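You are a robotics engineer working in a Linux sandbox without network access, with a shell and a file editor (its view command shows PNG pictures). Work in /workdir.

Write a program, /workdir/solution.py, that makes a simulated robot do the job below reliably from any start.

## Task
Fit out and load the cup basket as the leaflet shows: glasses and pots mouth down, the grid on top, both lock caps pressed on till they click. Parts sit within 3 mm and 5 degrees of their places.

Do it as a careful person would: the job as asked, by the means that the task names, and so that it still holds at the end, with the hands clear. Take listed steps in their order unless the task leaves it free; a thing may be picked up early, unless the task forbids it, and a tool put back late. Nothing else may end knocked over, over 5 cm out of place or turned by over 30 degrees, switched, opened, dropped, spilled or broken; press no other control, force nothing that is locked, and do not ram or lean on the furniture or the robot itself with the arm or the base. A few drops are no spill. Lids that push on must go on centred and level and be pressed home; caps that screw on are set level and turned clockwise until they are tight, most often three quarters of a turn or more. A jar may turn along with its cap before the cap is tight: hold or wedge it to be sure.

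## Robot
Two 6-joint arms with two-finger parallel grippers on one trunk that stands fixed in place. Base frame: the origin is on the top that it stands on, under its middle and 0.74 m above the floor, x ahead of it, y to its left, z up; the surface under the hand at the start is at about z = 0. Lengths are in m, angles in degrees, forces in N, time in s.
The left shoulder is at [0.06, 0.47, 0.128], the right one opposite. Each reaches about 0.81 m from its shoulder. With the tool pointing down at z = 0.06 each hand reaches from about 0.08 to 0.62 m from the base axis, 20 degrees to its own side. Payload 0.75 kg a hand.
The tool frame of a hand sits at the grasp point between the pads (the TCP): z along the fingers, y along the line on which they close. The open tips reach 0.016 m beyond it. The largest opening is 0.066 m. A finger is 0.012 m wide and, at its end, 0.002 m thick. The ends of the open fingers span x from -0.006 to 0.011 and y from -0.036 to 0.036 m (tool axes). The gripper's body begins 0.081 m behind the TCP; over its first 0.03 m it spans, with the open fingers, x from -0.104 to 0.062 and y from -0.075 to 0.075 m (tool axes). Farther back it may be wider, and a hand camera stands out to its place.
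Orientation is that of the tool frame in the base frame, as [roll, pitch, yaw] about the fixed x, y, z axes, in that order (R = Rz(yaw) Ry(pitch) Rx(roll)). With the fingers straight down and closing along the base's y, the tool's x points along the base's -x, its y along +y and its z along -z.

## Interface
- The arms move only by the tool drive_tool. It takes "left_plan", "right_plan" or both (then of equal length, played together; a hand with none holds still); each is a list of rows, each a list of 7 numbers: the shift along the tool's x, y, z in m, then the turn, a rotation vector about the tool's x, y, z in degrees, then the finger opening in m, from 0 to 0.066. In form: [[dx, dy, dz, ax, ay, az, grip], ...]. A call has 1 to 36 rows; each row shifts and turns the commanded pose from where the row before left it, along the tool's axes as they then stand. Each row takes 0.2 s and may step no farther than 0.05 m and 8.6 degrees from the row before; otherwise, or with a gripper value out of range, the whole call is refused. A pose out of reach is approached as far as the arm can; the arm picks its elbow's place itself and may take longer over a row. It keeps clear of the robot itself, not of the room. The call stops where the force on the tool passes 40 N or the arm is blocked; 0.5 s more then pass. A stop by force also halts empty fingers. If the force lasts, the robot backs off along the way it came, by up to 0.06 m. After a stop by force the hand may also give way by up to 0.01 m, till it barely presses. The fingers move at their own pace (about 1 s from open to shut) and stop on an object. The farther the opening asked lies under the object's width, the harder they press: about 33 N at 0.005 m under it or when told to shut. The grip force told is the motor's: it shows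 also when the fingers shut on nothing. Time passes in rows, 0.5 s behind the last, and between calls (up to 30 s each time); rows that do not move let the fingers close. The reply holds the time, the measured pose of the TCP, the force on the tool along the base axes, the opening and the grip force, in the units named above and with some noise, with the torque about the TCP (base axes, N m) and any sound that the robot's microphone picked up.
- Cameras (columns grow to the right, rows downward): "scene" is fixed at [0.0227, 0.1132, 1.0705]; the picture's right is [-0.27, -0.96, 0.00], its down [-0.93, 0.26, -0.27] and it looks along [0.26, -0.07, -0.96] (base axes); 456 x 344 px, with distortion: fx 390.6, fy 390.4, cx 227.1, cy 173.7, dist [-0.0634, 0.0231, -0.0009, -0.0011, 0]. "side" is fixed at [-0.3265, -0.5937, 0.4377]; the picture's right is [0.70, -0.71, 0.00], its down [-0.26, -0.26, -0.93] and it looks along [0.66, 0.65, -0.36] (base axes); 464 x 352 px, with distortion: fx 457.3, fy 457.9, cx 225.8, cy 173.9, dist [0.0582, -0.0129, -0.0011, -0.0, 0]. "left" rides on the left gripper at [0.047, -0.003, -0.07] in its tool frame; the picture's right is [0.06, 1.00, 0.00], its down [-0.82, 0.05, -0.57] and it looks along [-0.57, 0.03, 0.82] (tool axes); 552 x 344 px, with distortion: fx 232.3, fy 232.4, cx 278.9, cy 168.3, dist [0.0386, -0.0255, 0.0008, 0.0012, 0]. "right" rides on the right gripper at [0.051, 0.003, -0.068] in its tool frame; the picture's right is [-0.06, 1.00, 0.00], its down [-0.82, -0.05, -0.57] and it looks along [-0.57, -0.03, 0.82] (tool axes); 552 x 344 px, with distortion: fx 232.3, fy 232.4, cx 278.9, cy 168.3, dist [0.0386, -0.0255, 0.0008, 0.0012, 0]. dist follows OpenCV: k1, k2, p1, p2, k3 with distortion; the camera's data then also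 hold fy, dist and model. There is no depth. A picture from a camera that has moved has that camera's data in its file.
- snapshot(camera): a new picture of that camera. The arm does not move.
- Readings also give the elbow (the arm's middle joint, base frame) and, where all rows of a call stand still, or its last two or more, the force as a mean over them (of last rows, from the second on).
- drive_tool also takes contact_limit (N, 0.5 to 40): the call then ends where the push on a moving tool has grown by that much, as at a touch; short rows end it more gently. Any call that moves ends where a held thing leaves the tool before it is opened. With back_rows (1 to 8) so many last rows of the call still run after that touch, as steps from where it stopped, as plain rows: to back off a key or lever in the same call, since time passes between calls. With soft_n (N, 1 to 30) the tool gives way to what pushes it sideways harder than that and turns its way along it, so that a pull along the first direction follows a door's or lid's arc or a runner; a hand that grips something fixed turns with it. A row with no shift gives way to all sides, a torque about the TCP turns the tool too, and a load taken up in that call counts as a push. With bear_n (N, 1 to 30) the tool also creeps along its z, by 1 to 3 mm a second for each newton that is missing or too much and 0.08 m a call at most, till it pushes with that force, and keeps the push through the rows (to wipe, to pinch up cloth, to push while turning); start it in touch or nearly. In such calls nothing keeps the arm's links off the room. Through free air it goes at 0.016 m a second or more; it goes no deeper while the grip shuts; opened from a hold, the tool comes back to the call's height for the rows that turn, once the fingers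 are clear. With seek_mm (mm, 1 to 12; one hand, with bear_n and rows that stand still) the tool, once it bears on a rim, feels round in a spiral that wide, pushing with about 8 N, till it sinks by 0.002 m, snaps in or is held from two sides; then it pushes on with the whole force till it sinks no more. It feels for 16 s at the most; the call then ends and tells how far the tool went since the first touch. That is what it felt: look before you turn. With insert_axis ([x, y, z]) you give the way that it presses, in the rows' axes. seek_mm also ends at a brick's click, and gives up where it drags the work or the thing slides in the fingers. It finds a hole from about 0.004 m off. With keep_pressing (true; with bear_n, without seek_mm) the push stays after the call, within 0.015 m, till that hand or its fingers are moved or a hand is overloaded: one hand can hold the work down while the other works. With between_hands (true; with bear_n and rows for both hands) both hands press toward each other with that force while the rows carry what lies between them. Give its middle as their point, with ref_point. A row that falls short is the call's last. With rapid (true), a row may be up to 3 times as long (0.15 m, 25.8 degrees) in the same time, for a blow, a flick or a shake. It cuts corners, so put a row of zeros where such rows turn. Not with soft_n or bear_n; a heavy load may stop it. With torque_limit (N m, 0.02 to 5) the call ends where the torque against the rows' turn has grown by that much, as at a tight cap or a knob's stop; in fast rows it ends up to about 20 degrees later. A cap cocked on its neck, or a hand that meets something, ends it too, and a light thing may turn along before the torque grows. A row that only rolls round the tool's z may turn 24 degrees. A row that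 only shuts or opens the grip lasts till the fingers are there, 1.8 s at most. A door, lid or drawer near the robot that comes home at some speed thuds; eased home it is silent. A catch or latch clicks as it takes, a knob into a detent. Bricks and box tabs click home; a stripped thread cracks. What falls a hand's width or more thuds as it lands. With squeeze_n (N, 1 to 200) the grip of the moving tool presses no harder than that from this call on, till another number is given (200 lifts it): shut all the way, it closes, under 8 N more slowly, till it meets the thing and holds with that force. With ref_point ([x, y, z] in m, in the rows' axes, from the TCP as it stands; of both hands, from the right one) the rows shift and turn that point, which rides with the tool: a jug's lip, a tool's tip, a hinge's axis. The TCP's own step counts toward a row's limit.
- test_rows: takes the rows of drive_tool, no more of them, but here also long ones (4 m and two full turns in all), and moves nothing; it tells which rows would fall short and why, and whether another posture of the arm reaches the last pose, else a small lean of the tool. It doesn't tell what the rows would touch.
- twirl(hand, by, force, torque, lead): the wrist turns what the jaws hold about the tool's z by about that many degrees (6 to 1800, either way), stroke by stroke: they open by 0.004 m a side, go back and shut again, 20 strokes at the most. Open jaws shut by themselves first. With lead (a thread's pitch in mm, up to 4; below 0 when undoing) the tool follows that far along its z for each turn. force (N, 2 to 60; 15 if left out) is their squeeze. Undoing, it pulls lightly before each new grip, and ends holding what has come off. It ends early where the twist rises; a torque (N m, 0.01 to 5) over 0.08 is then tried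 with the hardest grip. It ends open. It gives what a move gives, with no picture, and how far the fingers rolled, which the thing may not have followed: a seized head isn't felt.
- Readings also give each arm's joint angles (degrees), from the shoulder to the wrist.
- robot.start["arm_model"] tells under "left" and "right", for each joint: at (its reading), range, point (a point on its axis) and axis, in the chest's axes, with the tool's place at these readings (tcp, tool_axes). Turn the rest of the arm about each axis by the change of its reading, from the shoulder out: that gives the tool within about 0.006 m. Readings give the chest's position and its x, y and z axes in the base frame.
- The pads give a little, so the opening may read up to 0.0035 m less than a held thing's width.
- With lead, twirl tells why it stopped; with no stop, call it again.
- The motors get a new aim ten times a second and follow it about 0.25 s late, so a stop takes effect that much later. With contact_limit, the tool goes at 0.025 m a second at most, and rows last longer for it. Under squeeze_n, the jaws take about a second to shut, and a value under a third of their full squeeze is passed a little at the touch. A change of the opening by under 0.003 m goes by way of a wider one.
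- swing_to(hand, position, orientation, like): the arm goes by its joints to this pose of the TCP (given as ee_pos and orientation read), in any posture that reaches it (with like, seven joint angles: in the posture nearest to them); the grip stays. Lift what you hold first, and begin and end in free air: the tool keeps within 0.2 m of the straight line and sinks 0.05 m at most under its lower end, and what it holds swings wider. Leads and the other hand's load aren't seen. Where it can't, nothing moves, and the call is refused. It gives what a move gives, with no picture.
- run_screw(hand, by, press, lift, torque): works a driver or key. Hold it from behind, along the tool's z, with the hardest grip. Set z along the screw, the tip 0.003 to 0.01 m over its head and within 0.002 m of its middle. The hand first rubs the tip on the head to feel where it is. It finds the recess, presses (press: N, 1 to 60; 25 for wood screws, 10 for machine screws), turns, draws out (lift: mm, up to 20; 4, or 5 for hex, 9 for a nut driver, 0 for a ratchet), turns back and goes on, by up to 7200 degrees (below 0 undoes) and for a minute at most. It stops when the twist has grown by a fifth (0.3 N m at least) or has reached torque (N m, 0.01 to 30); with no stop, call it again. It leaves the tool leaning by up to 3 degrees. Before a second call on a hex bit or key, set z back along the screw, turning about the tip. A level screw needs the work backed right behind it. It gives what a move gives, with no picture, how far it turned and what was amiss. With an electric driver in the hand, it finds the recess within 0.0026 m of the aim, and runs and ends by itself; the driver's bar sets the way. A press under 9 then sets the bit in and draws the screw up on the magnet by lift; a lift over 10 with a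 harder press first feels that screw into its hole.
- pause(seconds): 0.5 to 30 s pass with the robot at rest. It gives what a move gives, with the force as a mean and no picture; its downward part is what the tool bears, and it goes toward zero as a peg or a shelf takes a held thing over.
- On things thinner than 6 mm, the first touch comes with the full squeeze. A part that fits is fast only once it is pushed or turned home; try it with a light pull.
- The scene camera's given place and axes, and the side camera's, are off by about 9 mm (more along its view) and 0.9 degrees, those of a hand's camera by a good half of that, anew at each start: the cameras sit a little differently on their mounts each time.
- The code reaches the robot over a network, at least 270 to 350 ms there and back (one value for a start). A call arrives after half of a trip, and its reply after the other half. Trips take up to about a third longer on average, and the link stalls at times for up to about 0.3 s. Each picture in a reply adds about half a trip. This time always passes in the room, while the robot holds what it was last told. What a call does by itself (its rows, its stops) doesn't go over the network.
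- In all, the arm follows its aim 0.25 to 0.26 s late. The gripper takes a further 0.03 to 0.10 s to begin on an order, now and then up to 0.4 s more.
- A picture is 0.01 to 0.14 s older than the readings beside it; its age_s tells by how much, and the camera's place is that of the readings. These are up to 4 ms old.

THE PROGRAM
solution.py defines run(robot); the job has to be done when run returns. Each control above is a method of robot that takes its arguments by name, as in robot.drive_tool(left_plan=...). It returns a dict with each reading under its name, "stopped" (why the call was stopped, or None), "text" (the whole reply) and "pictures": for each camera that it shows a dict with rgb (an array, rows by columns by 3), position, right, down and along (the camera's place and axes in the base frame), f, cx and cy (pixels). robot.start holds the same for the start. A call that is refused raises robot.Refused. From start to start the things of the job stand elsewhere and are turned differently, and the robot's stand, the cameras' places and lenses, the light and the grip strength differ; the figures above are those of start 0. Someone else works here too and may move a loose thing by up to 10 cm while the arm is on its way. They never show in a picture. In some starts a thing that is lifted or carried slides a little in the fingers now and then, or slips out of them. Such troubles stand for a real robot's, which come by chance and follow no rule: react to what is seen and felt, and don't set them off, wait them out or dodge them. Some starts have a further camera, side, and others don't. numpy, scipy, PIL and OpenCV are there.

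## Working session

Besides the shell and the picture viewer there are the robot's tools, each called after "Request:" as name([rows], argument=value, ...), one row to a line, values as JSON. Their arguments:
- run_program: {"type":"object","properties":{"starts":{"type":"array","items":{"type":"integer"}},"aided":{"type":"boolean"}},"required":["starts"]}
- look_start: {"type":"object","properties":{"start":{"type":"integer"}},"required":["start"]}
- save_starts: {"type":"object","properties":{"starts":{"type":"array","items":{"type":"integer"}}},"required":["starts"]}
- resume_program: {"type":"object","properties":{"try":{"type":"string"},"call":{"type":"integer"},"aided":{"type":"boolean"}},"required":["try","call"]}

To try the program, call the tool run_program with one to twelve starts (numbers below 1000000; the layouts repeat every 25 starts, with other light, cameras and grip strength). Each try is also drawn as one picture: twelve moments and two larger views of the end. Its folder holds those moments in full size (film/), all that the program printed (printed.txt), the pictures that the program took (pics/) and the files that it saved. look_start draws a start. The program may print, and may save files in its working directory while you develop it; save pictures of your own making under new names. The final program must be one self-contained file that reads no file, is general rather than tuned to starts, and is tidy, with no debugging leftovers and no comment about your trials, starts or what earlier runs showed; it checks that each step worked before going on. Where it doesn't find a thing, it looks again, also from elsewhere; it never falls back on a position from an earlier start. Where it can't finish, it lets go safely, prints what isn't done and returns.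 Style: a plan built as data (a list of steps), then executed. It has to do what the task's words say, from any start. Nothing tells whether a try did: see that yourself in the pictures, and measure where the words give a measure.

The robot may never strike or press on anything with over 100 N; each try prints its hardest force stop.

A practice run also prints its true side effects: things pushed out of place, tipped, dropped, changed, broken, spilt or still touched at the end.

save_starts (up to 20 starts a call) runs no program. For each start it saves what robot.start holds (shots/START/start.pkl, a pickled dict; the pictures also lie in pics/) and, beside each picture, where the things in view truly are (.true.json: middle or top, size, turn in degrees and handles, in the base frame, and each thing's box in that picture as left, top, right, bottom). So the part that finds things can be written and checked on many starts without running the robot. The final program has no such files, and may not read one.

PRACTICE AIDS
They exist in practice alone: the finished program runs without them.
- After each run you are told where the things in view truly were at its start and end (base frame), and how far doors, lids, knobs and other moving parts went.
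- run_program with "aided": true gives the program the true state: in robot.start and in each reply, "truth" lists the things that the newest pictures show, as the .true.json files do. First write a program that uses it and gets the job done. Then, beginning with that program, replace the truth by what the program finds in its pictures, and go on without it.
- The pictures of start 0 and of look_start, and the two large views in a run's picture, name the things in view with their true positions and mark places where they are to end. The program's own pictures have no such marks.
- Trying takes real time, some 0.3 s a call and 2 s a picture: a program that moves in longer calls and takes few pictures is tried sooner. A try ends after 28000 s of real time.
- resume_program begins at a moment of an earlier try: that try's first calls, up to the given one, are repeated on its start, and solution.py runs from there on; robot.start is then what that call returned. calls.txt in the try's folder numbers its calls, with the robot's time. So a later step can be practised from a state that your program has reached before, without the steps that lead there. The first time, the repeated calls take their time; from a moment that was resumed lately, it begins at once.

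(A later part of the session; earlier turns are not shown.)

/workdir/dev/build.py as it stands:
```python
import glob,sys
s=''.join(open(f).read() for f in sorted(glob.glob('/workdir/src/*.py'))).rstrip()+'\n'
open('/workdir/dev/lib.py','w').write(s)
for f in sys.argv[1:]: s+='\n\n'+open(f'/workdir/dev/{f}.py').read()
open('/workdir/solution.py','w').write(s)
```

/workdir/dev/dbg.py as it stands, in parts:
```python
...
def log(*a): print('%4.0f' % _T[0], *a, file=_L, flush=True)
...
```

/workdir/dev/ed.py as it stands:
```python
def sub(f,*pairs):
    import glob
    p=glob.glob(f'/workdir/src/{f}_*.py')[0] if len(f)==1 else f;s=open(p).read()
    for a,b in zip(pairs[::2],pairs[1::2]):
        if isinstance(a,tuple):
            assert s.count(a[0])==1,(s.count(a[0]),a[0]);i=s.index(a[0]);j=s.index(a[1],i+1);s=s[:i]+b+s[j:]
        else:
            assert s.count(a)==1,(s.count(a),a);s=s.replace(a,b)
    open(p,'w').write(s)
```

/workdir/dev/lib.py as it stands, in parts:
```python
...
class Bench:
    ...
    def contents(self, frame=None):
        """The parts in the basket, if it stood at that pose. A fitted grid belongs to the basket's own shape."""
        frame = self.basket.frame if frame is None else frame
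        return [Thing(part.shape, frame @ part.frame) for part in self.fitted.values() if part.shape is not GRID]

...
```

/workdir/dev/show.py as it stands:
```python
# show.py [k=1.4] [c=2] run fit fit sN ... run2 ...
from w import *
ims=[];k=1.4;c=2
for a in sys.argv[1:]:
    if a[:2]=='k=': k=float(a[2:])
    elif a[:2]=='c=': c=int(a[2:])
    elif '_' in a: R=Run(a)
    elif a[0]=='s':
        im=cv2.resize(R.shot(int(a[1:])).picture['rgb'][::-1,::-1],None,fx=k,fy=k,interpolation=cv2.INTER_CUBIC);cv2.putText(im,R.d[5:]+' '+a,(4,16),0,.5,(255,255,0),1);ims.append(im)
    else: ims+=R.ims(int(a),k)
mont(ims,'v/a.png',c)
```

```bash
cd /workdir && cat > dev/t.py <<'EOF'
from ed import sub
sub('f', "return self.fixed + self.rack + ([self.leaflet, self.basket] if self.basket else []) + self.contents() + self.loose",
"return self.fixed + self.rack + self.loose + ([self.leaflet, self.basket] + self.contents() if self.basket else [])")
EOF
./py dev/t.py; python3 dev/build.py dbg t1
```

```text
(no output)
```

Request:
run_program(starts=[7,2,11,0], aided=true)

```text
start 7: the program ran to its end; ended at 761 s after 398 calls; force stops 0; side effects: grid cap is still touched; picture: runs/021_start7/film.png
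truly, at the start (base frame, m): 
truly, at the end (base frame, m): 
slide [ 0. 30.]
slide [20.  0.]
slide [ 5. 19.]
slide [ 5. 19.]
640 the lock cap does not click
657 the basket is not found
670 the basket is not found
682 the basket is not found
696 the basket is not found
709 the basket is not found
722 the basket is not found
734 the basket is not found
747 the basket is not found
760 the basket is not found
760 the lock cap could not be fitted

end t=760 cpu=128 shots=142

start 2: the program ran to its end; ended at 890 s after 487 calls; force stops 0; side effects: cross divider is still touched; picture: runs/021_start2/film.png
truly, at the start (base frame, m): 
truly, at the end (base frame, m): 
124 something is in the way of the left hand
148 the basket has been moved
262 the long divider does not go in
slide [13. 48.]
slide [-10.  17.]
slide [-17.  10.]
slide [-20.   0.]
553 something is in the way of the left hand
600 the cross divider does not go in
650 the cross divider does not go in
slide [20.  0.]
slide [20.  0.]
slide [20.  0.]
slide [14. 14.]
slide [ 0. 20.]
slide [-5. 19.]
slide [ 0. 20.]
889 the cross divider could not be fitted

end t=889 cpu=31 shots=149

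start 11: the program ran to its end; ended at 676 s after 374 calls; force stops 0; side effects: grid cap is still touched; picture: runs/021_start11/film.png
truly, at the start (base frame, m): 
truly, at the end (base frame, m): 
slide [ 0. 20.]
561 the lock cap does not click
577 the basket is not found
590 the basket is not found
601 the basket is not found
613 the basket is not found
625 the basket is not found
638 the basket is not found
650 the basket is not found
663 the basket is not found
675 the basket is not found
675 the lock cap could not be fitted

end t=675 cpu=112 shots=141

start 0: the program ran to its end; ended at 658 s after 384 calls; force stops 0; side effects: grid cap is still touched; picture: runs/021_start0/film.png
truly, at the start (base frame, m): 
truly, at the end (base frame, m): 
160 the long divider does not go in
382 the cross divider does not go in
539 the lock cap does not click
556 the basket is not found
568 the basket is not found
581 the basket is not found
593 the basket is not found
606 the basket is not found
619 the basket is not found
632 the basket is not found
645 the basket is not found
657 the basket is not found
657 the lock cap could not be fitted

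end t=657 cpu=98 shots=140
```

```bash
cd /workdir && for r in 0 11 7; do echo == $r; sed -n '/STEP lock cap/,/TROUBLE/p' runs/021_start$r/log.txt | grep -v "track_mesh\|sight_basket\| go " | cut -c1-190; done
```

```text
== 0
 474 STEP lock cap (-113.0, 0, 77.0, 0) cpu 34
 490   pick left lock cap [135.2  99.1  -1.4 -30.    0. ] lean 0 at [ 0.  0. 11.] cost 3.2
 490     fit#353 grasp lock cap[105] 66/66 [ 1.  -0.7 -4.4  0.1 -1.2  0. ]
 493    settle left [-2.1  0.5 -0.9  4.9 -2.3 -0.4] F [ 0.7 -0.9  1.9]
 493     fit#354 grasp lock cap[105] 45/66 lock cap[106] 49/66 [-0.2  0.4  5.2 -0.1 -2.  -0. ]
 493     fit#355 grasp lock cap[106] 59/66 [ 0.2  0.  -0.1  0.  -0.   0. ]
 495    settle left [-1.1  0.3  0.2 -0.1  3.6 -2.2] F [ 1.  -1.  -2.9]
 497    settle left [-0.6  0.1 -2.   3.5  0.2 -5.1] F [-0.4  0.3  2.4]
 499    grip left 0 20.3 F [ 0.2 -0.8  3.9]
 505     fit#361 measure_load covered basket[108] 195/202 lock cap[108] 32/34 lock cap[107] 42/55 [   0.    -0.1    0.    -2.2   -0.1   -1.    -1.9   -0.     2.     2.5 -136.6    0. ]
 505     fit#362 measure_load covered basket[108] 197/204 lock cap[108] 32/34 lock cap[107] 38/55 [ -0.   -0.1   0.   -2.1   0.1  -1.   -0.5  -0.    0.6   2.6 -87.3   0. ]
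 512    settle left [-0.4 -0.3  0.8  3.1  0.  -1.5] F [ 1.1 -0.5 -2.1]
 512     fit#368 measure_load covered basket[110] 144/145 lock cap[110] 31/34 lock cap[109] 16/30 [ 0.  -0.1 -0.  -1.1  0.  -0.7 -0.1  0.1  0.3  3.8  3.  -0. ]
 512     fit#369 measure_load covered basket[110] 144/145 lock cap[110] 31/34 lock cap[109] 16/30 [ 0.  -0.1 -0.  -1.1  0.  -0.7 -0.1  0.1  0.3  3.8  3.  -0. ]
 512   miss [ 0.4 -0.4 18.7  1.3  4.1  3.9] F [ 1.1 -0.5 -2.1] pad [ 2.4 -0.1  9.6] w 20.3
 516     fit#375 measure_load covered basket[112] 124/127 lock cap[112] 31/33 lock cap[111] 14/27 [ 0.  -0.  -0.  -0.2 -0.1 -0.3 -0.1 -0.   0.3  1.4 -0.5  0. ]
 516     fit#376 measure_load covered basket[112] 124/127 lock cap[112] 33/35 lock cap[111] 13/27 [  0.   -0.   -0.   -0.4  -0.2  -0.4  -0.1   0.    0.3   1.4 -18.   -0. ]
 516   miss [ 0.1 -0.6  7.5 -1.9 -2.3  1.1] F [ 0.1 -0.5  2.8] pad [ 2.6 -0.1  9.2] w 20.3
 518    press [ 0.4 -0.3  1.5  2.6 -0.7 -4.2] z 105.0 F [-0.5  1.2  3.1] w 20.3
 519    press [ 0.6 -0.2 -0.2  4.3  1.  -2.5] z 105.2 F [-4.4  6.2 -2.2] w 20.3
 520    press [ 0.9 -0.2  0.2  2.5  1.1 -2.4] z 103.4 F [ 1.3 -0.6  1.9] w 20.3
 522    press [ 0.9 -0.1 -0.2  0.4 -0.5 -0.6] z 102.2 F [0.4 0.6 4.9] w 20.3
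 523    press [ 1.1 -0.1 -1.5  0.6  1.2 -0.6] z 102.0 F [-2.7  4.   4.6] w 20.3
 524    press [ 1.3 -0.3 -2.5  0.7 -0.5 -2.3] z 101.6 F [-0.6  3.3  7.7] w 20.3
 525    press [ 1.4 -0.3 -3.7 -0.8 -0.5 -4. ] z 101.3 F [-1.6  3.3 10.7] w 20.3
 526    press [ 1.6 -0.2 -5.1 -0.8 -0.5 -4. ] z 101.2 F [-3.   4.7 15.9] w 20.3
 527    press [ 2.1  0.  -6.5 -2.7 -2.1 -3.9] z 101.2 F [-2.9  4.1 16.5] w 20.3
 528    press [ 2.3  0.1 -7.9 -4.4 -2.  -3.9] z 101.1 F [-3.9  5.  17.3] w 20.3
 529 HEARD left heard: snap
 529    press [ 2.7 -0.5 -8.7 -7.5 -3.6 -7.2] z 100.4 F [-5.1  5.6 19.4] w 20.4
 530    press [ 3.1 -0.8 -9.8 -7.5 -3.6 -7.2] z 100.1 F [-5.3  7.3 21.1] w 20.4
 532    press [  3.3  -0.8 -11.3  -9.4  -5.2  -7.1] z 100.1 F [-5.9  7.6 24.6] w 20.4
 533    press [  3.4  -0.8 -12.6  -9.4  -5.2  -7.1] z 99.9 F [-5.7  6.4 24.3] w 20.4
 534    press [  2.9  -0.4 -13.2  -9.5  -7.   -7.1] z 98.9 F [-6.8  8.3 26.6] w 19.6
 535    press [  3.1  -0.5 -14.6 -13.   -6.7  -7. ] z 98.8 F [-7.7  7.7 30.4] w 19.6
 536    press [  3.2  -0.4 -15.9 -14.5  -6.7  -8.7] z 98.6 F [-6.5  7.2 30.8] w 19.6
 537    press [  3.2  -0.4 -17.4 -14.5  -6.7  -8.7] z 98.6 F [-10.1  10.8  31.5] w 19.6
 538    press [  3.4  -0.2 -18.  -14.9  -8.4  -6.9] z 97.8 F [-9.2  9.2 32.5] w 19.6
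 539    press [  3.5  -0.2 -19.4 -16.6  -8.3  -6.9] z 97.7 F [-9.8 11.7 34.5] w 19.4
 539 TROUBLE the lock cap does not click
== 11
 502 STEP lock cap (-113.0, 0, 77.0, 0) cpu 48
 517   pick left lock cap [223.4  26.3  -0.7 -75.    0. ] lean 0 at [ 0.  0. 11.] cost 1.9
 517     fit#384 grasp lock cap[106] 66/66 [ 1.1 -0.6 -4.4  0.3 -1.   0. ]
 520    settle left [-0.4  0.4 -1.5  0.  -3.8 -1.8] F [ 1.1 -1.6  2.6]
 520     fit#385 grasp lock cap[106] 45/66 lock cap[107] 47/66 [-0.3  0.5  5.5 -0.2 -1.4 -0. ]
 520     fit#386 grasp lock cap[107] 60/66 [ 0.4  0.1 -0.2  0.  -0.   0. ]
 522    settle left [ 0.8  0.1 -0.5 -0.1 -2.4 -3.4] F [-0.6  0.4 -3.3]
 524    settle left [-0.3  0.  -1.  -0.3 -4.1 -2.2] F [ 0.2 -0.3  1.5]
 526    grip left 0 20.7 F [ 0.1 -0.3  6.7]
 531     fit#392 measure_load covered basket[109] 198/204 lock cap[109] 33/34 lock cap[108] 37/56 [  -0.    -0.     0.    -0.7    0.    -0.4   -0.9    0.1    0.4    2.9 -108.1    0. ]
 531     fit#393 measure_load covered basket[109] 198/204 lock cap[109] 33/34 lock cap[108] 36/56 [   0.    -0.    -0.    -0.8   -0.1   -0.4   -0.9    0.1    0.3    2.6 -142.5    0. ]
 534    settle left [-0.3  0.1 -0.1  2.1 -4.4  0.2] F [-5.7  5.1 -1.6]
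 534     fit#399 measure_load covered basket[111] 159/161 lock cap[111] 33/35 lock cap[110] 33/56 [ -0.   -0.    0.   -0.1   0.4  -0.3  -0.1   0.1   0.2   1.6 -14.3  -0. ]
 534     fit#400 measure_load covered basket[111] 159/161 lock cap[111] 33/35 lock cap[110] 33/56 [ -0.   -0.    0.   -0.1   0.4  -0.3  -0.1   0.1   0.2   1.6 -14.3  -0. ]
 534   miss [  0.3   0.2  19.4   1.4 -16.6   2.9] F [-5.7  5.1 -1.6] pad [ 1.6 -0.1 11. ] w 20.7
 538     fit#406 measure_load covered basket[113] 136/138 lock cap[113] 33/34 lock cap[112] 34/56 [-0.1  0.   0.  -0.   0.7 -0.3 -0.1  0.   0.4  0.5  0.7 -0. ]
 538     fit#407 measure_load covered basket[113] 136/138 lock cap[113] 33/34 lock cap[112] 33/56 [ -0.    0.    0.   -0.1   0.5  -0.4  -0.    0.    0.2   0.6 -31.2   0. ]
 538   miss [ 0.2  0.4  7.7 -0.1 -7.   1.8] F [ 1.2 -0.7  2.8] pad [ 1.7 -0.1 10.6] w 20.7
 540    press [ 0.8 -1.   2.6  6.5  7.3 -0.2] z 105.5 F [-4.6  4.2 -1.7] w 20.7
 541    press [ 0.6 -0.1  0.6  1.5  3.6 -0.1] z 105.9 F [ 4.5 -3.9 -1.2] w 20.7
 542    press [ 0.9  0.   1.2 -0.3  3.5 -0.2] z 103.8 F [ 4.2 -2.9  2.2] w 20.7
 544    press [ 1.   0.9  0.  -3.2 -0.2 -3.6] z 103.5 F [-2.5  4.3 -0.1] w 20.7
 544    press [ 0.7  0.3  0.1 -1.6 -0.1 -2. ] z 101.9 F [ 2.  -1.3  5.9] w 20.7
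 546    press [ 0.9  0.4 -1.3 -1.6 -0.1 -2. ] z 101.8 F [0.4 0.9 5. ] w 20.7
 547    press [ 1.   0.4 -2.6 -3.3 -1.9 -2. ] z 101.6 F [-1.5  1.7  8.3] w 20.7
 548    press [ 1.2  0.4 -4.1 -3.2 -3.6 -2. ] z 101.6 F [ 0.2 -0.4 10. ] w 20.7
 549    press [ 1.4  0.4 -5.6 -4.8 -2.  -3.7] z 101.6 F [-2.8  1.8 10.2] w 20.7
 550    press [ 1.6  0.5 -7.  -6.6 -2.  -3.7] z 101.5 F [-1.  -0.2 15.3] w 20.7
 551    press [ 1.8  0.6 -8.4 -6.3 -2.1 -5.4] z 101.5 F [-4.   3.5 14.3] w 20.7
 552    press [ 1.8  0.6 -9.9 -8.  -3.9 -5.4] z 101.5 F [-4.8  3.6 16.2] w 20.7
 553    press [  2.1   0.9 -11.2  -7.8  -3.9  -7.2] z 101.3 F [-4.4  3.5 17.7] w 20.7
 554 HEARD left heard: snap
 554    press [  2.3   1.  -12.4  -9.3  -3.9  -8.9] z 101.0 F [-4.   3.6 18.3] w 20.7
 555    press [  2.7   0.5 -12.9  -9.3  -3.9  -8.9] z 100.0 F [-5.2  4.7 19.3] w 20.7
 556    press [  3.    0.5 -14.4 -11.2  -5.8  -7.2] z 100.0 F [-6.7  5.2 21.5] w 20.7
 557    press [  3.1   0.5 -15.8 -13.1  -7.6  -5.5] z 100.0 F [-6.3  4.5 23.6] w 20.7
 558    press [  3.3   0.5 -17.2 -13.1  -7.6  -5.5] z 99.9 F [-6.5  5.3 24.7] w 20.7
 560    press [  3.2   0.3 -18.5 -14.7  -9.4  -5.5] z 99.6 F [-7.5  5.3 25.9] w 20.7
 561    press [  2.6   0.4 -17.9 -16.1 -12.9  -7.4] z 97.6 F [-5.7  3.9 24.8] w 20.3
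 561 TROUBLE the lock cap does not click
== 7
 569 STEP lock cap (-113.0, 0, 77.0, 0) cpu 63
 586   pick left lock cap [205.2 -74.2  -0.2 -75.    0. ] lean 10 at [ 0.  0. 11.] cost 2.2
 586     fit#463 grasp lock cap[103] 59/66 [ 2.9 -0.4 -7.9  0.2 -1.  -0. ]
 589    settle left [ 1.5 -0.5 -1.3  0.6  3.   4.1] F [-0.8  0.9  1.7]
 589     fit#464 grasp lock cap[103] 41/66 lock cap[104] 57/66 [-1.4  0.8  3.   0.4 -2.3  0. ]
 589     fit#465 grasp lock cap[104] 64/66 [-0.   0.1 -0.   0.  -0.   0. ]
 591    settle left [ 0.7 -1.   1.7 -3.1  0.4 -1.8] F [ 1.8 -7.7 -1.9]
 594    settle left [-0.4 -0.4  0.1 -0.3  0.1  0.4] F [ 1.2 -4.2 -1.4]
 596    grip left 0 20.5 F [ 1.5 -4.8  0.9]
 602     fit#471 measure_load covered basket[106] 196/204 lock cap[106] 30/34 lock cap[105] 30/57 [   0.    -0.    -0.    -0.9    0.    -0.5   -0.7    0.     0.8    1.9 -125.6    0. ]
 602     fit#472 measure_load covered basket[106] 195/204 lock cap[106] 30/36 lock cap[105] 28/57 [  -0.    -0.     0.    -0.8    0.    -0.4   -0.5    0.1    0.6    1.3 -127.8    0. ]
 606    settle left [-0.1  0.2 -0.9 -1.5 -0.9 -0.7] F [-4.6  4.7 -2. ]
 606     fit#478 measure_load covered basket[108] 194/197 lock cap[108] 31/35 lock cap[107] 30/54 [ -0.   -0.    0.   -0.8   0.   -0.6  -1.    0.    1.3   1.1 -62.5   0. ]
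 606     fit#479 measure_load covered basket[108] 194/197 lock cap[108] 28/34 lock cap[107] 32/54 [  0.   -0.    0.   -0.8  -0.   -0.6  -0.9   0.    1.1   0.7 -91.9   0. ]
 606   miss [ -0.9  -0.3  20.2  -1.2 -63.    1.9] F [-4.6  4.7 -2. ] pad [ 2.  -0.1  9.2] w 20.5
 608    settle left [ 0.  -0.2 -1.  -5.5 -5.4  1.8] F [-4.8  4.6 -1.3]
 608     fit#485 measure_load covered basket[110] 193/196 lock cap[110] 29/35 lock cap[109] 32/52 [ -0.   -0.    0.   -0.9   0.1  -0.6  -0.2  -0.1   0.3   1.7 -25.7   0. ]
 608     fit#486 measure_load covered basket[110] 193/196 lock cap[110] 29/35 lock cap[109] 32/52 [  0.   -0.    0.   -0.9  -0.   -0.7  -0.1  -0.    0.2   1.7 -56.9   0. ]
 608   miss [  0.1  -0.2  20.3   4.9 -32.2  -1.1] F [-4.8  4.6 -1.3] pad [ 2.2 -0.   8.9] w 20.5
 612    settle left [-0.2  0.4 -0.2 -1.8  1.5 -3.7] F [ 4.3 -4.8  0.8]
 612     fit#492 measure_load covered basket[112] 196/199 lock cap[112] 30/35 lock cap[111] 32/52 [-0.  -0.   0.  -0.6  0.2 -0.5 -0.  -0.  -0.   1.2 -8.8  0. ]
 612     fit#493 measure_load covered basket[112] 196/199 lock cap[112] 33/35 lock cap[111] 31/52 [ -0.   -0.    0.   -0.7   0.1  -0.5   0.2   0.   -0.3   1.4 -47.7   0. ]
 612   miss [ 0.3  0.6 19.4  2.9 -7.3  4. ] F [ 4.3 -4.8  0.8] pad [2.2 0.  8.9] w 20.5
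 616     fit#499 measure_load covered basket[114] 152/156 lock cap[114] 30/34 lock cap[113] 22/52 [-0.  -0.1  0.  -1.   0.3 -1.1  0.2 -0.  -0.1  2.  33.4  0. ]
 616     fit#500 measure_load covered basket[114] 152/156 lock cap[114] 32/34 lock cap[113] 26/52 [-0.  -0.   0.  -0.9  0.2 -0.9  0.3 -0.  -0.3  2.3 -7.6  0. ]
 616   miss [ 0.  -1.   7.   3.6 55.2 -0.6] F [ 0.9 -0.6  3. ] pad [1.9 0.  9.3] w 20.5
 618    press [-0.2 -1.   1.9 -4.   6.1 -3.5] z 106.0 F [ 5.9 -5.3 -0.4] w 20.5
 619    press [ 0.  -0.6 -0.6 -0.3 -2.6 -5.3] z 107.0 F [-5.4  4.4  0.4] w 20.5
 620    press [-0.1 -0.5 -1.3  1.4 -0.7 -5.3] z 106.2 F [-3.1  4.   0.7] w 20.5
 622    press [ 0.1 -0.5 -0.3 -2.3  2.7 -4. ] z 103.7 F [-0.3  0.4  7.9] w 20.5
 623    press [ 0.1 -0.4 -1.6 -2.3  0.9 -4.2] z 103.4 F [-3.3  1.5  7.3] w 20.5
 624    press [ 0.2 -0.5 -3.  -5.7 -1.  -4.4] z 103.4 F [-1.2  1.6 12.9] w 20.5
 625    press [ 0.2 -0.4 -4.5 -5.7 -1.  -4.4] z 103.4 F [-4.8  3.7 10.5] w 20.5
 626    press [ 0.2 -0.4 -5.9 -7.3 -2.8 -4.6] z 103.3 F [-2.3  2.4 14.2] w 20.5
 627    press [ 0.3 -0.4 -7.4 -9.  -4.6 -4.8] z 103.3 F [-3.2  3.  14.8] w 20.5
 628    press [  0.3  -0.4  -8.9 -10.7  -4.7  -4.8] z 103.3 F [-6.2  6.4 13.4] w 20.5
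 630    press [  0.3  -0.4 -10.4 -10.7  -4.7  -4.8] z 103.3 F [-5.2  5.  14.4] w 20.5
 631    press [  0.3  -0.3 -11.9 -10.8  -4.7  -4.8] z 103.3 F [-5.1  4.8 16.8] w 20.5
 632    press [  0.4  -0.2 -13.  -10.8  -4.7  -4.9] z 102.9 F [-5.   4.9 18.2] w 20.5
 633    press [  0.6  -0.2 -14.  -12.5  -6.5  -5.2] z 102.4 F [-5.7  5.4 20.3] w 20.5
 634 HEARD left heard: snap
 634    press [  0.8  -0.4 -14.4 -11.1  -4.8  -1.8] z 101.3 F [-6.3  5.9 18.8] w 20.2
 635    press [  0.8  -0.5 -15.7 -14.6  -6.7  -0.4] z 101.1 F [-6.7  6.6 22.6] w 19.9
 636    press [  0.7  -0.4 -17.  -14.5  -8.5  -0.5] z 100.9 F [-7.   6.8 23.7] w 19.8
 637    press [  0.7  -0.4 -18.4 -16.1  -8.5  -2.3] z 100.8 F [-7.4  7.8 25.1] w 19.8
 638    press [  0.4  -0.5 -20.  -16.  -10.2  -2.4] z 100.9 F [-8.3  7.9 27.1] w 19.8
 640    press [  0.4  -0.5 -21.4 -17.7 -10.3  -2.5] z 100.8 F [-9.4  8.  28.5] w 19.8
 640 TROUBLE the lock cap does not click
```

```bash
cd /workdir && cat > lg <<'EOF'
#!/bin/bash
# lg run t0 t1 [width] : condensed log between two times
awk -v a=$2 -v b=$3 '$1+0>=a && $1+0<=b' /workdir/runs/$1/log.txt | grep -v "track_mesh\|sight_basket\|detect" | cut -c1-${4:-175}
EOF
chmod +x lg; ./lg 021_start0 135 200; ./lg 021_start0 358 383
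```

```text
 136    go left [322.9  50.1 111. ] [-58.  49.  59.   0.  81.  48.]
 140     fit#120 measure_load basket[38] 530/568 long divider[38] 62/74 long divider[37] 100/134 [ 0.  -0.   0.   0.1  0.8 -0.  -1.7 -0.3  4.3 -2.5 -2.8  2.3]
 140     fit#121 measure_load basket[38] 529/568 long divider[38] 63/74 long divider[37] 101/134 [ -0.   -0.    0.    0.6   0.6   0.1  -1.8  -0.4  -0.2  -2.3 -22.8   2.4]
 149    settle left [ 0.1  0.2  0.7 -1.7 -1.3 -1.6] F [ 4.1 -7.4 -0.6]
 149     fit#127 measure_load basket[40] 488/515 long divider[40] 59/73 long divider[39] 104/121 [ 0.   0.   0.  -0.2  0.2 -0.1 -0.7  0.  -1.  -3.8  2.9  0.9]
 149     fit#128 measure_load basket[40] 488/515 long divider[40] 59/73 long divider[39] 104/121 [ 0.   0.   0.  -0.2  0.2 -0.1 -0.7  0.  -1.  -3.8  2.9  0.9]
 149   miss [-0.5  0.7 41.6 -0.6  2.3  3.2] F [ 4.1 -7.4 -0.6] pad [ 2.2  0.3 30.7] w 3.1
 160     fit#134 measure_load basket[42] 460/483 long divider[42] 54/72 long divider[41] 101/116 [ 0.   0.  -0.  -0.1  0.1 -0.1 -0.4 -0.   0.2 -1.9 53.  -4.8]
 160     fit#135 measure_load basket[42] 461/483 long divider[42] 55/72 long divider[41] 101/116 [ 0.   0.   0.  -0.1  0.2 -0.1 -0.3 -0.   0.2 -2.1 13.3 -5. ]
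 160   miss [ -1.    1.1  31.1   3.9  53.2 -12.2] F [-0.9  0.2  5. ] pad [ 2.5  0.4 30.5] w 3.1
 160 TROUBLE the long divider does not go in
 165    go left [280.2 430.1 227.9] [-10. 104. 104.   0.  91. -10.]
 169    go right [253.8 -30.4 268.3] [66. 61. 47.  0. 93. -0.]
 172    go right [ 376.7 -127.6  188.4] [ 30.  63.  76.  44.  77. -94.]
 176    go left [320.8  46.5 107.6] [-58.  51.  61.  -2.  77.  48.]
 182     fit#144 measure_load basket[45] 547/580 long divider[45] 61/71 long divider[44] 107/132 [-0.  -0.   0.   0.2  0.4  0.   0.7  0.  -0.1  4.5  5.8  5. ]
 182     fit#145 measure_load basket[45] 547/580 long divider[45] 61/71 long divider[44] 107/132 [-0.  -0.   0.   0.2  0.4  0.   0.7  0.  -0.1  4.5  5.8  5. ]
 186    settle left [ 0.1  0.1  0.   0.8  0.4 -0.2] F [ 2.1 -2.9  0.3]
 186     fit#151 measure_load basket[47] 498/523 long divider[47] 56/73 long divider[46] 107/121 [ 0.   0.   0.  -0.   0.2 -0.1 -0.5  0.  -0.2 -3.7  1.4 -0. ]
 186     fit#152 measure_load basket[47] 498/523 long divider[47] 56/73 long divider[46] 107/121 [ 0.   0.   0.  -0.   0.2 -0.1 -0.5  0.  -0.2 -3.7  1.4 -0. ]
 186   miss [-0.3  0.4 41.7 -3.3  2.7  0.5] F [ 2.1 -2.9  0.3] pad [ 2.3  0.3 30.7] w 3.1
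 196     fit#158 measure_load basket[49] 457/479 long divider[49] 53/73 long divider[48] 99/115 [ 0.   0.   0.  -0.1  0.1 -0.1 -0.3 -0.1  0.2 -6.8  4.1  0.9]
 196     fit#159 measure_load basket[49] 457/479 long divider[49] 53/73 long divider[48] 99/115 [ 0.   0.   0.  -0.1  0.1 -0.1 -0.3 -0.1  0.2 -6.8  4.1  0.9]
 196   miss [-1.1 -0.4 27.9 -8.2  5.4  1.3] F [ 4.4 -5.3  0.6] pad [ 2.6  0.4 30.5] w 3.1
 362    settle left [ 0.8 -0.3 -0.2 -2.   1.9  4.6] F [-1.9  2.1 -1.1]
 362     fit#244 measure_load basket[77] 385/414 cross divider[77] 61/72 cross divider[76] 108/126 [ 0.   0.  -0.  -0.   0.1 -0.  -0.2 -0.   0.1  3.8  0.9  0.3]
 362     fit#245 measure_load basket[77] 385/414 cross divider[77] 61/72 cross divider[76] 108/126 [ 0.   0.  -0.  -0.   0.1 -0.  -0.2 -0.   0.1  3.8  0.9  0.3]
 362   miss [-2.3  0.5 41.8  6.7  5.5 -3.5] F [-1.9  2.1 -1.1] pad [-6.2  0.2 41. ] w 2.8
 366    settle left [-0.  -0.5 -0.7 -0.3 -1.9  1.7] F [ 0.5 -1.6  1.1]
 366     fit#251 measure_load basket[79] 384/410 cross divider[79] 61/73 cross divider[78] 118/129 [ 0.  -0.   0.  -0.   0.  -0.   0.2 -0.   0.   1.9 -0.1  0.1]
 366     fit#252 measure_load basket[79] 384/410 cross divider[79] 61/73 cross divider[78] 118/129 [ 0.  -0.   0.  -0.   0.  -0.   0.2 -0.   0.   1.9 -0.1  0.1]
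 366   miss [ 0.7 -0.5 41.2  0.5 -3.4 -1.9] F [ 0.5 -1.6  1.1] pad [-6.4  0.2 41. ] w 2.8
 371    settle left [-0.1 -0.3  0.6  1.4 -1.8 -1.6] F [ 0.9 -1.3 -2.2]
 371     fit#258 measure_load basket[81] 388/417 cross divider[81] 60/72 cross divider[80] 124/128 [ 0.  -0.   0.  -0.  -0.  -0.  -0.2 -0.  -0.2  1.8  0.8 -0. ]
 371     fit#259 measure_load basket[81] 388/417 cross divider[81] 60/72 cross divider[80] 124/128 [ 0.  -0.   0.  -0.  -0.  -0.  -0.2 -0.  -0.2  1.8  0.8 -0. ]
 371   miss [ 0.3 -0.8 41.1  0.1 -2.8  1.4] F [ 0.9 -1.3 -2.2] pad [-6.1  0.2 41.2] w 2.8
 382     fit#265 measure_load basket[83] 380/405 cross divider[83] 62/73 cross divider[82] 124/130 [ 0.  -0.   0.  -0.1  0.  -0.   0.1  0.   0.5  2.2 10.2 -1.2]
 382     fit#266 measure_load basket[83] 380/405 cross divider[83] 62/73 cross divider[82] 124/130 [ 0.  -0.   0.  -0.1  0.  -0.   0.1  0.   0.5  2.2 10.2 -1.2]
 382   miss [  1.3  -2.5  36.3 -18.1   2.7  -2.9] F [-2.9  2.4 13.4] pad [-6.2  0.2 40.7] w 2.8
 382 TROUBLE the cross divider does not go in
```

```bash
cd /workdir && ./lg 021_start2 60 150 600| grep -v "measure_load" | cut -c1-700; ./lg 021_start2 245 263 | grep -v fit#;  ./lg 021_start2 395 700 | grep -v "fit#\|settle\| go \|grip"
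```

```text
  60    go right [ 279.9 -430.1  228.1] [ 10. 104. 104.   0.  91.  10.]
  63    go left [217.9 303.1 281.8] [-47.  99.  89.   0. 105.   0.]
  66    go left [465.7 246.2 275.4] [-29.  57.  39.  -0. 105.   0.]
  71    go right [ 206.1 -187.3  280.2] [ 63.  83.  73.  -0. 104.  -0.]
  76    go right [ 342.3 -402.8  280.2] [ 13.  88.  79.  -0. 104.  -0.]
  79    go right [ 431.6 -239.6  280.2] [ 32.  56.  37.  -0. 114.  -0.]
  82    go right [ 158.  -393.1  280.2] [ 38. 119. 103.  -0. 111.  -1.]
  86    go left [179.5 132.4 281.8] [-71.  75.  64.   0. 106.   0.]
  90 MAP lock cap [197.  94.  -1.   0.] 0.67; lock cap [138. -92.  -1.   0.] 0.76; shot glass [ 225. -165.    2.   -0.] 0.83; cream pot [ 189. -378.   -2.   -0.] 0.70; sauce pot [ 387. -230.    0.   -0.] 0.68; sauce pot [ 215. -265.    2.    0.] 0.95; shot glass [ 472. -316.    2.    0.] 0.79; cream pot [ 463. -230.    1.    0.] 0.84; sauce pot [ 497. -402.    1.    0.] 0.85; shot glass [ 377. -401.    3.   -0.] 0.86; cream pot [ 397. -303.    2.   -0.] 1.00; long divider [468. 189.   8. 104.] 0.68; long divider [497. 196.   8. 105.] 0.80; cross divider [527. 205.   5. 105.] 0.79; cross divide
  90    go left [279.9 429.9 228.1] [-10. 104. 104.   0.  91. -10.]
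  95    go right [277.6 -64.8 212.3] [ 73.  66.  70. -26.  78.  74.]
  98    go left [474.7 264.7 150.4] [-14.  68.  87. -36.  59.  78.]
 102   pick left long divider [468.3 188.7   8.2 -75.7   0. ] lean 35 at [ 0.  0. 34.] cost 10.7
 102     fit#91 grasp long divider[35] 84/100 [-0.4  0.5 -0.9  0.3 -0.1  4.7]
 105    settle left [ 0.6  0.2 -0.5 -3.5  5.   6.2] F [-0.7  0.3  2. ]
 105     fit#92 grasp long divider[35] 82/100 long divider[36] 71/84 [ 0.9 -0.2 -1.1  0.3 -0.1 -0.1]
 105     fit#93 grasp long divider[36] 71/84 [ 0.   0.  -0.  -0.  -0.  -0.2]
 108    settle left [-0.3  1.3 -0.1 -0.7  0.1  4.1] F [ 3.5 -1.4 -0.5]
 110    settle left [-0.5  0.7 -0.3  0.8  2.1  0.9] F [0.8 0.  2.6]
 112    grip left 0 3.2 F [2.2 0.3 3.9]
 114    go left [443.4 -57.  109.8] [-47.  29.  30. -27.  65.  52.]
 124 TROUBLE something is in the way of the left hand
 127    go left [279.9 429.9 228.1] [-10. 104. 104.   0.  91. -10.]
 132    go right [ 348.2 -140.8  275.9] [49. 70. 59.  0. 90. -0.]
 135    go right [277.7 -65.3 212.3] [ 72.  66.  70. -26.  78.  74.]
 138    go left [443.8 -57.4 109.6] [-46.  29.  29. -28.  67.  52.]
 148    settle left [ 0.3 -0.   0.6 -4.9  2.1  0. ] F [ 0.1 -1.4  0.4]
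 148 TROUBLE the basket has been moved
 251    settle left [ 0.2 -0.4  0.4 -0.1  2.2  0.3] F [ 3.  -4.8 -0.9]
 251   miss [-0.6  0.8 42.   8.   2.5 -1.5] F [ 3.  -4.8 -0.9] pad [-1.3  0.1 35.6] w 3.2
 262   miss [  0.9   1.5  32.7   8.2 -20.4  -1.1] F [ 6.5 -7.9  2. ] pad [-1.5  0.  35.3] w 3.2
 262 TROUBLE the long divider does not go in
 417 SLIDE [-20.   0.]
 424   pick left basket [413.1   6.1   2.   87.9   0. ] lean 0 at [113.   0.  58.] cost 5.9
 461   pick left cross divider [527.3 204.6   4.7 -75.5   0.1] lean 20 at [ 0.  0. 34.] cost 9.3
 482   miss [ 0.2 -0.1 42.6 12.2  0.7 -3.1] F [-1.3  0.8 -2.3] pad [-2.   0.  33.8] w 3.2
 492   miss [-0.6  0.8 26.7  5.7  5.8  1.6] F [ 5.5 -9.8 -1.4] pad [-2.1  0.  34. ] w 3.2
 502   CHECK cross divider [-0.4 -0.2  0.5  8.2  0.2  1.4] True
 502 STEP cross divider (-34, 0, 4.0, 90) cpu 25
 513   pick left cross divider [556.5 212.1   4.5 -75.5   0.2] lean 0 at [ 0.  0. 34.] cost 6.6
 536   miss [-3.2  1.  40.7 22.8  2.2 -1.7] F [-2.6  1.8 -0.9] pad [ 8.5 -0.2 27. ] w 2.8
 538   miss [  0.6 -14.3  49.7  78.7  18.6  18.3] F [ 7.1 -7.9  0.5] pad [ 7.8 -0.5 15.1] w 2.8
 549   miss [ 20.9  -0.7  41.6 -18.7 -30.5  -5.5] F [ 1.4 -2.5 12.1] pad [-0.6 -0.4 17.2] w 2.8
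 553 TROUBLE something is in the way of the left hand
 576   miss [-1.1  0.7 42.3 -5.2  7.3 -1.2] F [-5.3  5.5 -1.2] pad [ 1.1 -0.1 26.7] w 2.8
 580   miss [ -3.6  -1.4  39.9 -11.4   0.9  -1.9] F [ 7.4 -8.  -0.2] pad [ 4.7 -0.  27.2] w 2.8
 583   miss [ -4.2  -0.9  40.8 -19.3   0.4  -2.1] F [ 1.8 -3.   0.2] pad [ 8.6  0.1 27.3] w 2.8
 590   miss [-0.5  0.1 41.5 -9.3 -0.3  1.2] F [-0.7  1.7 -0.3] pad [ 9.   0.1 27.6] w 2.8
 600   miss [  2.    1.9  31.2  -1.6 -67.    6.4] F [-5.3  6.2  2.8] pad [ 9.7  0.  27.3] w 2.8
 630   miss [ 2.5  0.3 41.8  1.3  0.4  0.9] F [-4.4  4.8 -1.8] pad [ 7.3  0.  27.2] w 2.8
 634   miss [ 0.7  0.  40.4 -1.6  1.5 -0.2] F [ 6.5 -7.7 -1.3] pad [ 6.   0.  27.3] w 2.8
 640   miss [ 0.3 -0.1 41.2 -1.7 -1.2  3.1] F [ 5.1 -6.3  0.6] pad [ 5.4  0.  27.3] w 2.8
 650   miss [  1.7  -0.   30.4   0.7 -74.6  -0.2] F [-3.8  5.   2.4] pad [ 5.6  0.  27.1] w 2.8
 665 SLIDE [20.  0.]
 672   pick right basket [399.5  12.9   2.  -89.8   0. ] lean 0 at [113.   0.  58.] cost 6.0
 697 SLIDE [20.  0.]
```

View /workdir/runs/021_start2/film.png

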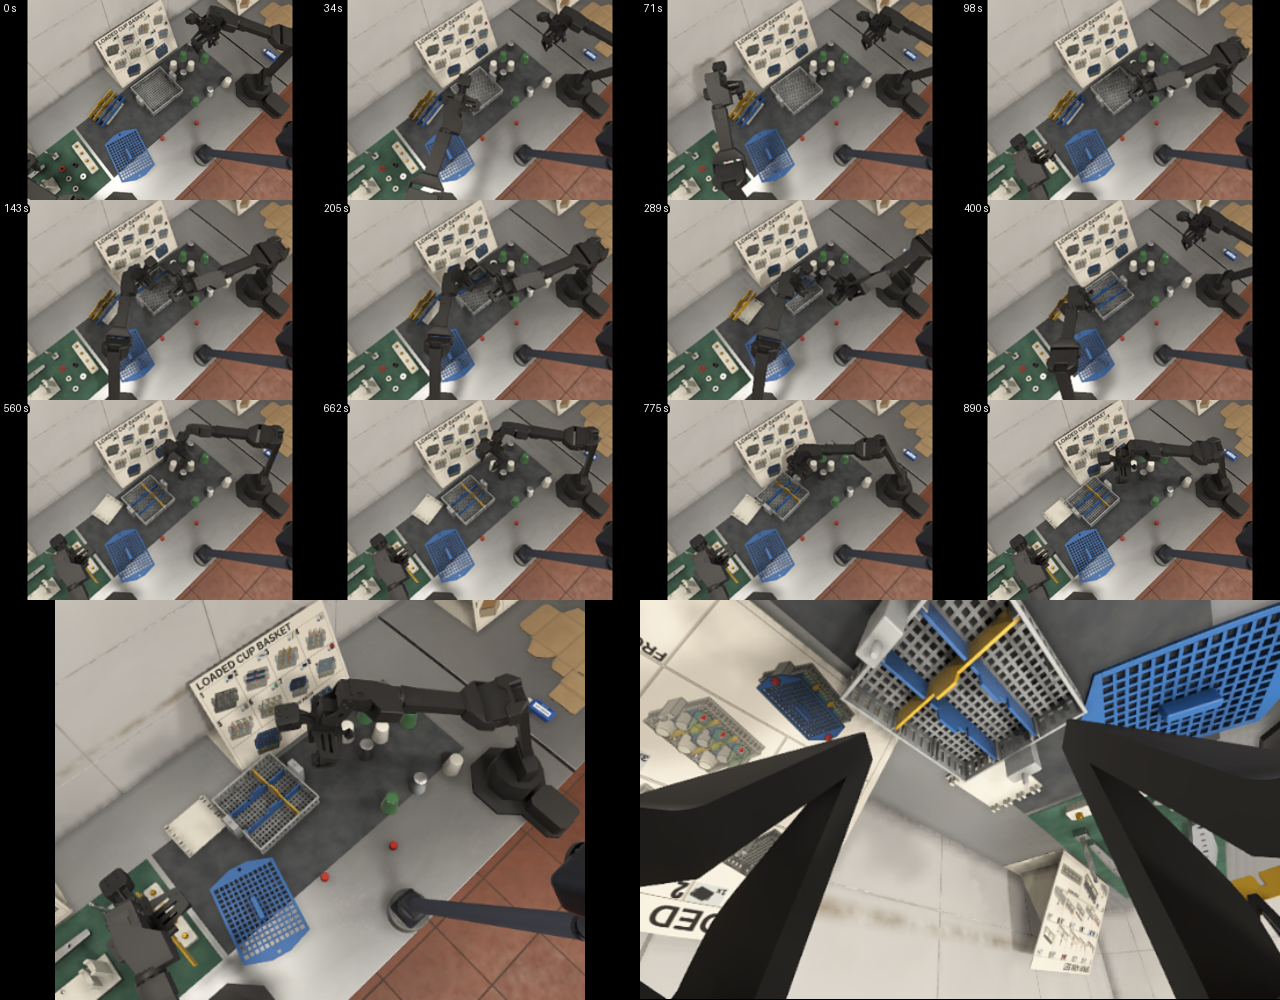

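```bash
cd /workdir && grep CAL runs/021_start2/log.txt; awk '$1>=114 && $1<=150 || $1>=528 && $1<=539' runs/021_start2/log.txt | cut -c1-200
```

```text
  55 CAL [array([-16.,   2.,   6.,  26., -13., -60.]), array([-10.,   1.,  -1.,  41.,  20.,  -3.])] [411.3 -58.8  -6.4 -92.3   0.7] leaflet [ 552.4 -144.     0.     0.    30. ] [ 6. 18.]
 114    go left [443.4 -57.  109.8] [-47.  29.  30. -27.  65.  52.]
 118     fit#94 track_mesh basket[37] 1109/1148 [  0.5   0.3  -0.8  -3.6 -10.9   2.1]
 118     fit#96 sight_basket basket.rim[37] 115/137 
 118     fit#97 track_mesh basket[38] 568/602 [-3.3  0.5  3.6  6.  12.3 -2.1]
 118     fit#99 measure_load basket[38] 567/602 long divider[38] 39/59 long divider[37] 97/115 [ 0.  -0.  -0.   0.1 -0.2  0.1  0.  -0.1  0.2 20.   7.4  2.6]
 118     fit#100 measure_load basket[38] 567/602 long divider[38] 39/59 long divider[37] 97/115 [ 0.  -0.  -0.   0.1 -0.2  0.1  0.  -0.1  0.2 20.   7.4  2.6]
 124 TROUBLE something is in the way of the left hand
 127    go left [279.9 429.9 228.1] [-10. 104. 104.   0.  91. -10.]
 132    go right [ 348.2 -140.8  275.9] [49. 70. 59.  0. 90. -0.]
 135     fit#101 track_mesh basket[39] 1332/1364 [ 0.4  0.3  0.2  2.8 -6.8  2.7]
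 135     fit#103 sight_basket basket.rim[39] 287/294 
 135    go right [277.7 -65.3 212.3] [ 72.  66.  70. -26.  78.  74.]
 138    go left [443.8 -57.4 109.6] [-46.  29.  29. -28.  67.  52.]
 143     fit#104 track_mesh basket[40] 1105/1149 [-0.3 -1.   1.6 -1.1 -1.3  0.4]
 143     fit#106 sight_basket basket.rim[40] 109/128 
 143     fit#107 track_mesh basket[41] 569/595 [-1.2  0.1  1.2  0.4  3.4 -4.2]
 143     fit#109 measure_load basket[41] 566/595 long divider[41] 36/59 long divider[40] 103/118 [ 0.  -0.  -0.   0.1 -0.2  0.1 -0.1  0.  -0.3 14.1  2.8 -0.4]
 143     fit#110 measure_load basket[41] 566/595 long divider[41] 36/59 long divider[40] 103/118 [ 0.  -0.  -0.   0.1 -0.2  0.1 -0.1  0.  -0.3 14.1  2.8 -0.4]
 148    settle left [ 0.3 -0.   0.6 -4.9  2.1  0. ] F [ 0.1 -1.4  0.4]
 148     fit#111 track_mesh basket[42] 1032/1094 [ 0.5 -2.   2.5 -0.5 -0.3  4. ]
 148     fit#113 sight_basket basket.rim[42] 121/169 
 148     fit#115 track_mesh basket[42] 910/1079 [  0.   -1.6   3.   37.4 -26.8 -17.8]
 148     fit#117 sight_basket basket.rim[42] 85/230 
 148     fit#119 track_mesh basket[42] 901/1079 [  0.1  -1.6   2.9  34.5 -32.1 -20.7]
 148     fit#121 sight_basket basket.rim[42] 82/230 
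 148     fit#123 track_mesh basket[42] 368/466 [-0.1 -1.   0.3 -1.  -2.2 -2.7]
 148     fit#125 sight_basket basket.rim[42] 127/171 
 148     fit#127 track_mesh basket[42] 368/466 [-0.1 -1.   0.3 -1.3 -0.7 -1.7]
 148     fit#129 sight_basket basket.rim[42] 126/171 
 148 TROUBLE the basket has been moved
 531     fit#333 track_mesh basket[95] 697/817 [ 6.4 -0.1  6.   7.4  1.2  3.7]
 531     fit#335 sight_basket basket.rim[95] 197/197 
 531     fit#336 track_mesh basket[96] 436/475 [-0.1 -0.6  0.7 -4.5  6.  -1.5]
 531     fit#338 measure_load basket[96] 437/474 cross divider[96] 51/71 cross divider[95] 69/119 [ 0.  -0.  -0.  -0.1 -0.  -0.  -5.9  0.   4.4 13.5 -1.7  2.7]
 531     fit#339 measure_load basket[96] 437/474 cross divider[96] 48/70 cross divider[95] 65/118 [ 0.  -0.  -0.  -0.1 -0.1  0.  -4.9  0.   0.1  4.2 -0.9  2.9]
 536    settle left [ 0.1 -0.3  0.1 -0.3 -0.8  1.1] F [-2.6  1.8 -0.9]
 536     fit#340 track_mesh basket[97] 623/800 [6.4 0.6 6.4 7.7 1.3 5.4]
 536     fit#342 sight_basket basket.rim[97] 213/238 
 536     fit#343 track_mesh basket[98] 361/393 [-0.4  0.7 -0.2  3.  -1.6  0.2]
 536     fit#345 measure_load basket[98] 372/403 cross divider[98] 49/65 cross divider[97] 74/122 [ 0.  -0.  -0.  -0.1 -0.   0.  -2.5  0.1 -0.5 21.   0.1 -0.5]
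 536     fit#346 measure_load basket[98] 373/404 cross divider[98] 46/72 cross divider[97] 76/126 [ 0.   0.  -0.  -0.1  0.  -0.  -2.4  0.1 -0.4 18.2 20.2 -1. ]
 536   miss [-3.2  1.  40.7 22.8  2.2 -1.7] F [-2.6  1.8 -0.9] pad [ 8.5 -0.2 27. ] w 2.8
 538    settle left [-0.2  0.2  0.6 -0.3  2.   1.6] F [ 7.1 -7.9  0.5]
 538     fit#347 track_mesh basket[99] 617/802 [6.8 0.9 6.6 8.5 2.4 5. ]
 538     fit#349 sight_basket basket.rim[99] 217/242 
 538     fit#350 track_mesh basket[100] 170/400 [ -0.9   0.5  -1.8 -14.5 -59.2 -14.8]
 538     fit#352 measure_load basket[100] 170/398 cross divider[100] 46/63 cross divider[99] 4/115 [-0.1 -0.   0.1 -3.2 -1.5 -0.  -2.6 -0.  -2.3  6.6 19.1 -0.6]
 538     fit#353 measure_load basket[100] 170/401 cross divider[100] 42/76 cross divider[99] 62/112 [-0.1  0.  -0.1 -2.1 -3.1 -1.1 -3.7  0.   5.8 11.9  2.8  8.9]
 538   miss [  0.6 -14.3  49.7  78.7  18.6  18.3] F [ 7.1 -7.9  0.5] pad [ 7.8 -0.5 15.1] w 2.8
```

```bash
cd /workdir && ./py dev/show.py k=1.3 c=2 021_start2 99 113 125 345 352
```

```text
(no output)
```

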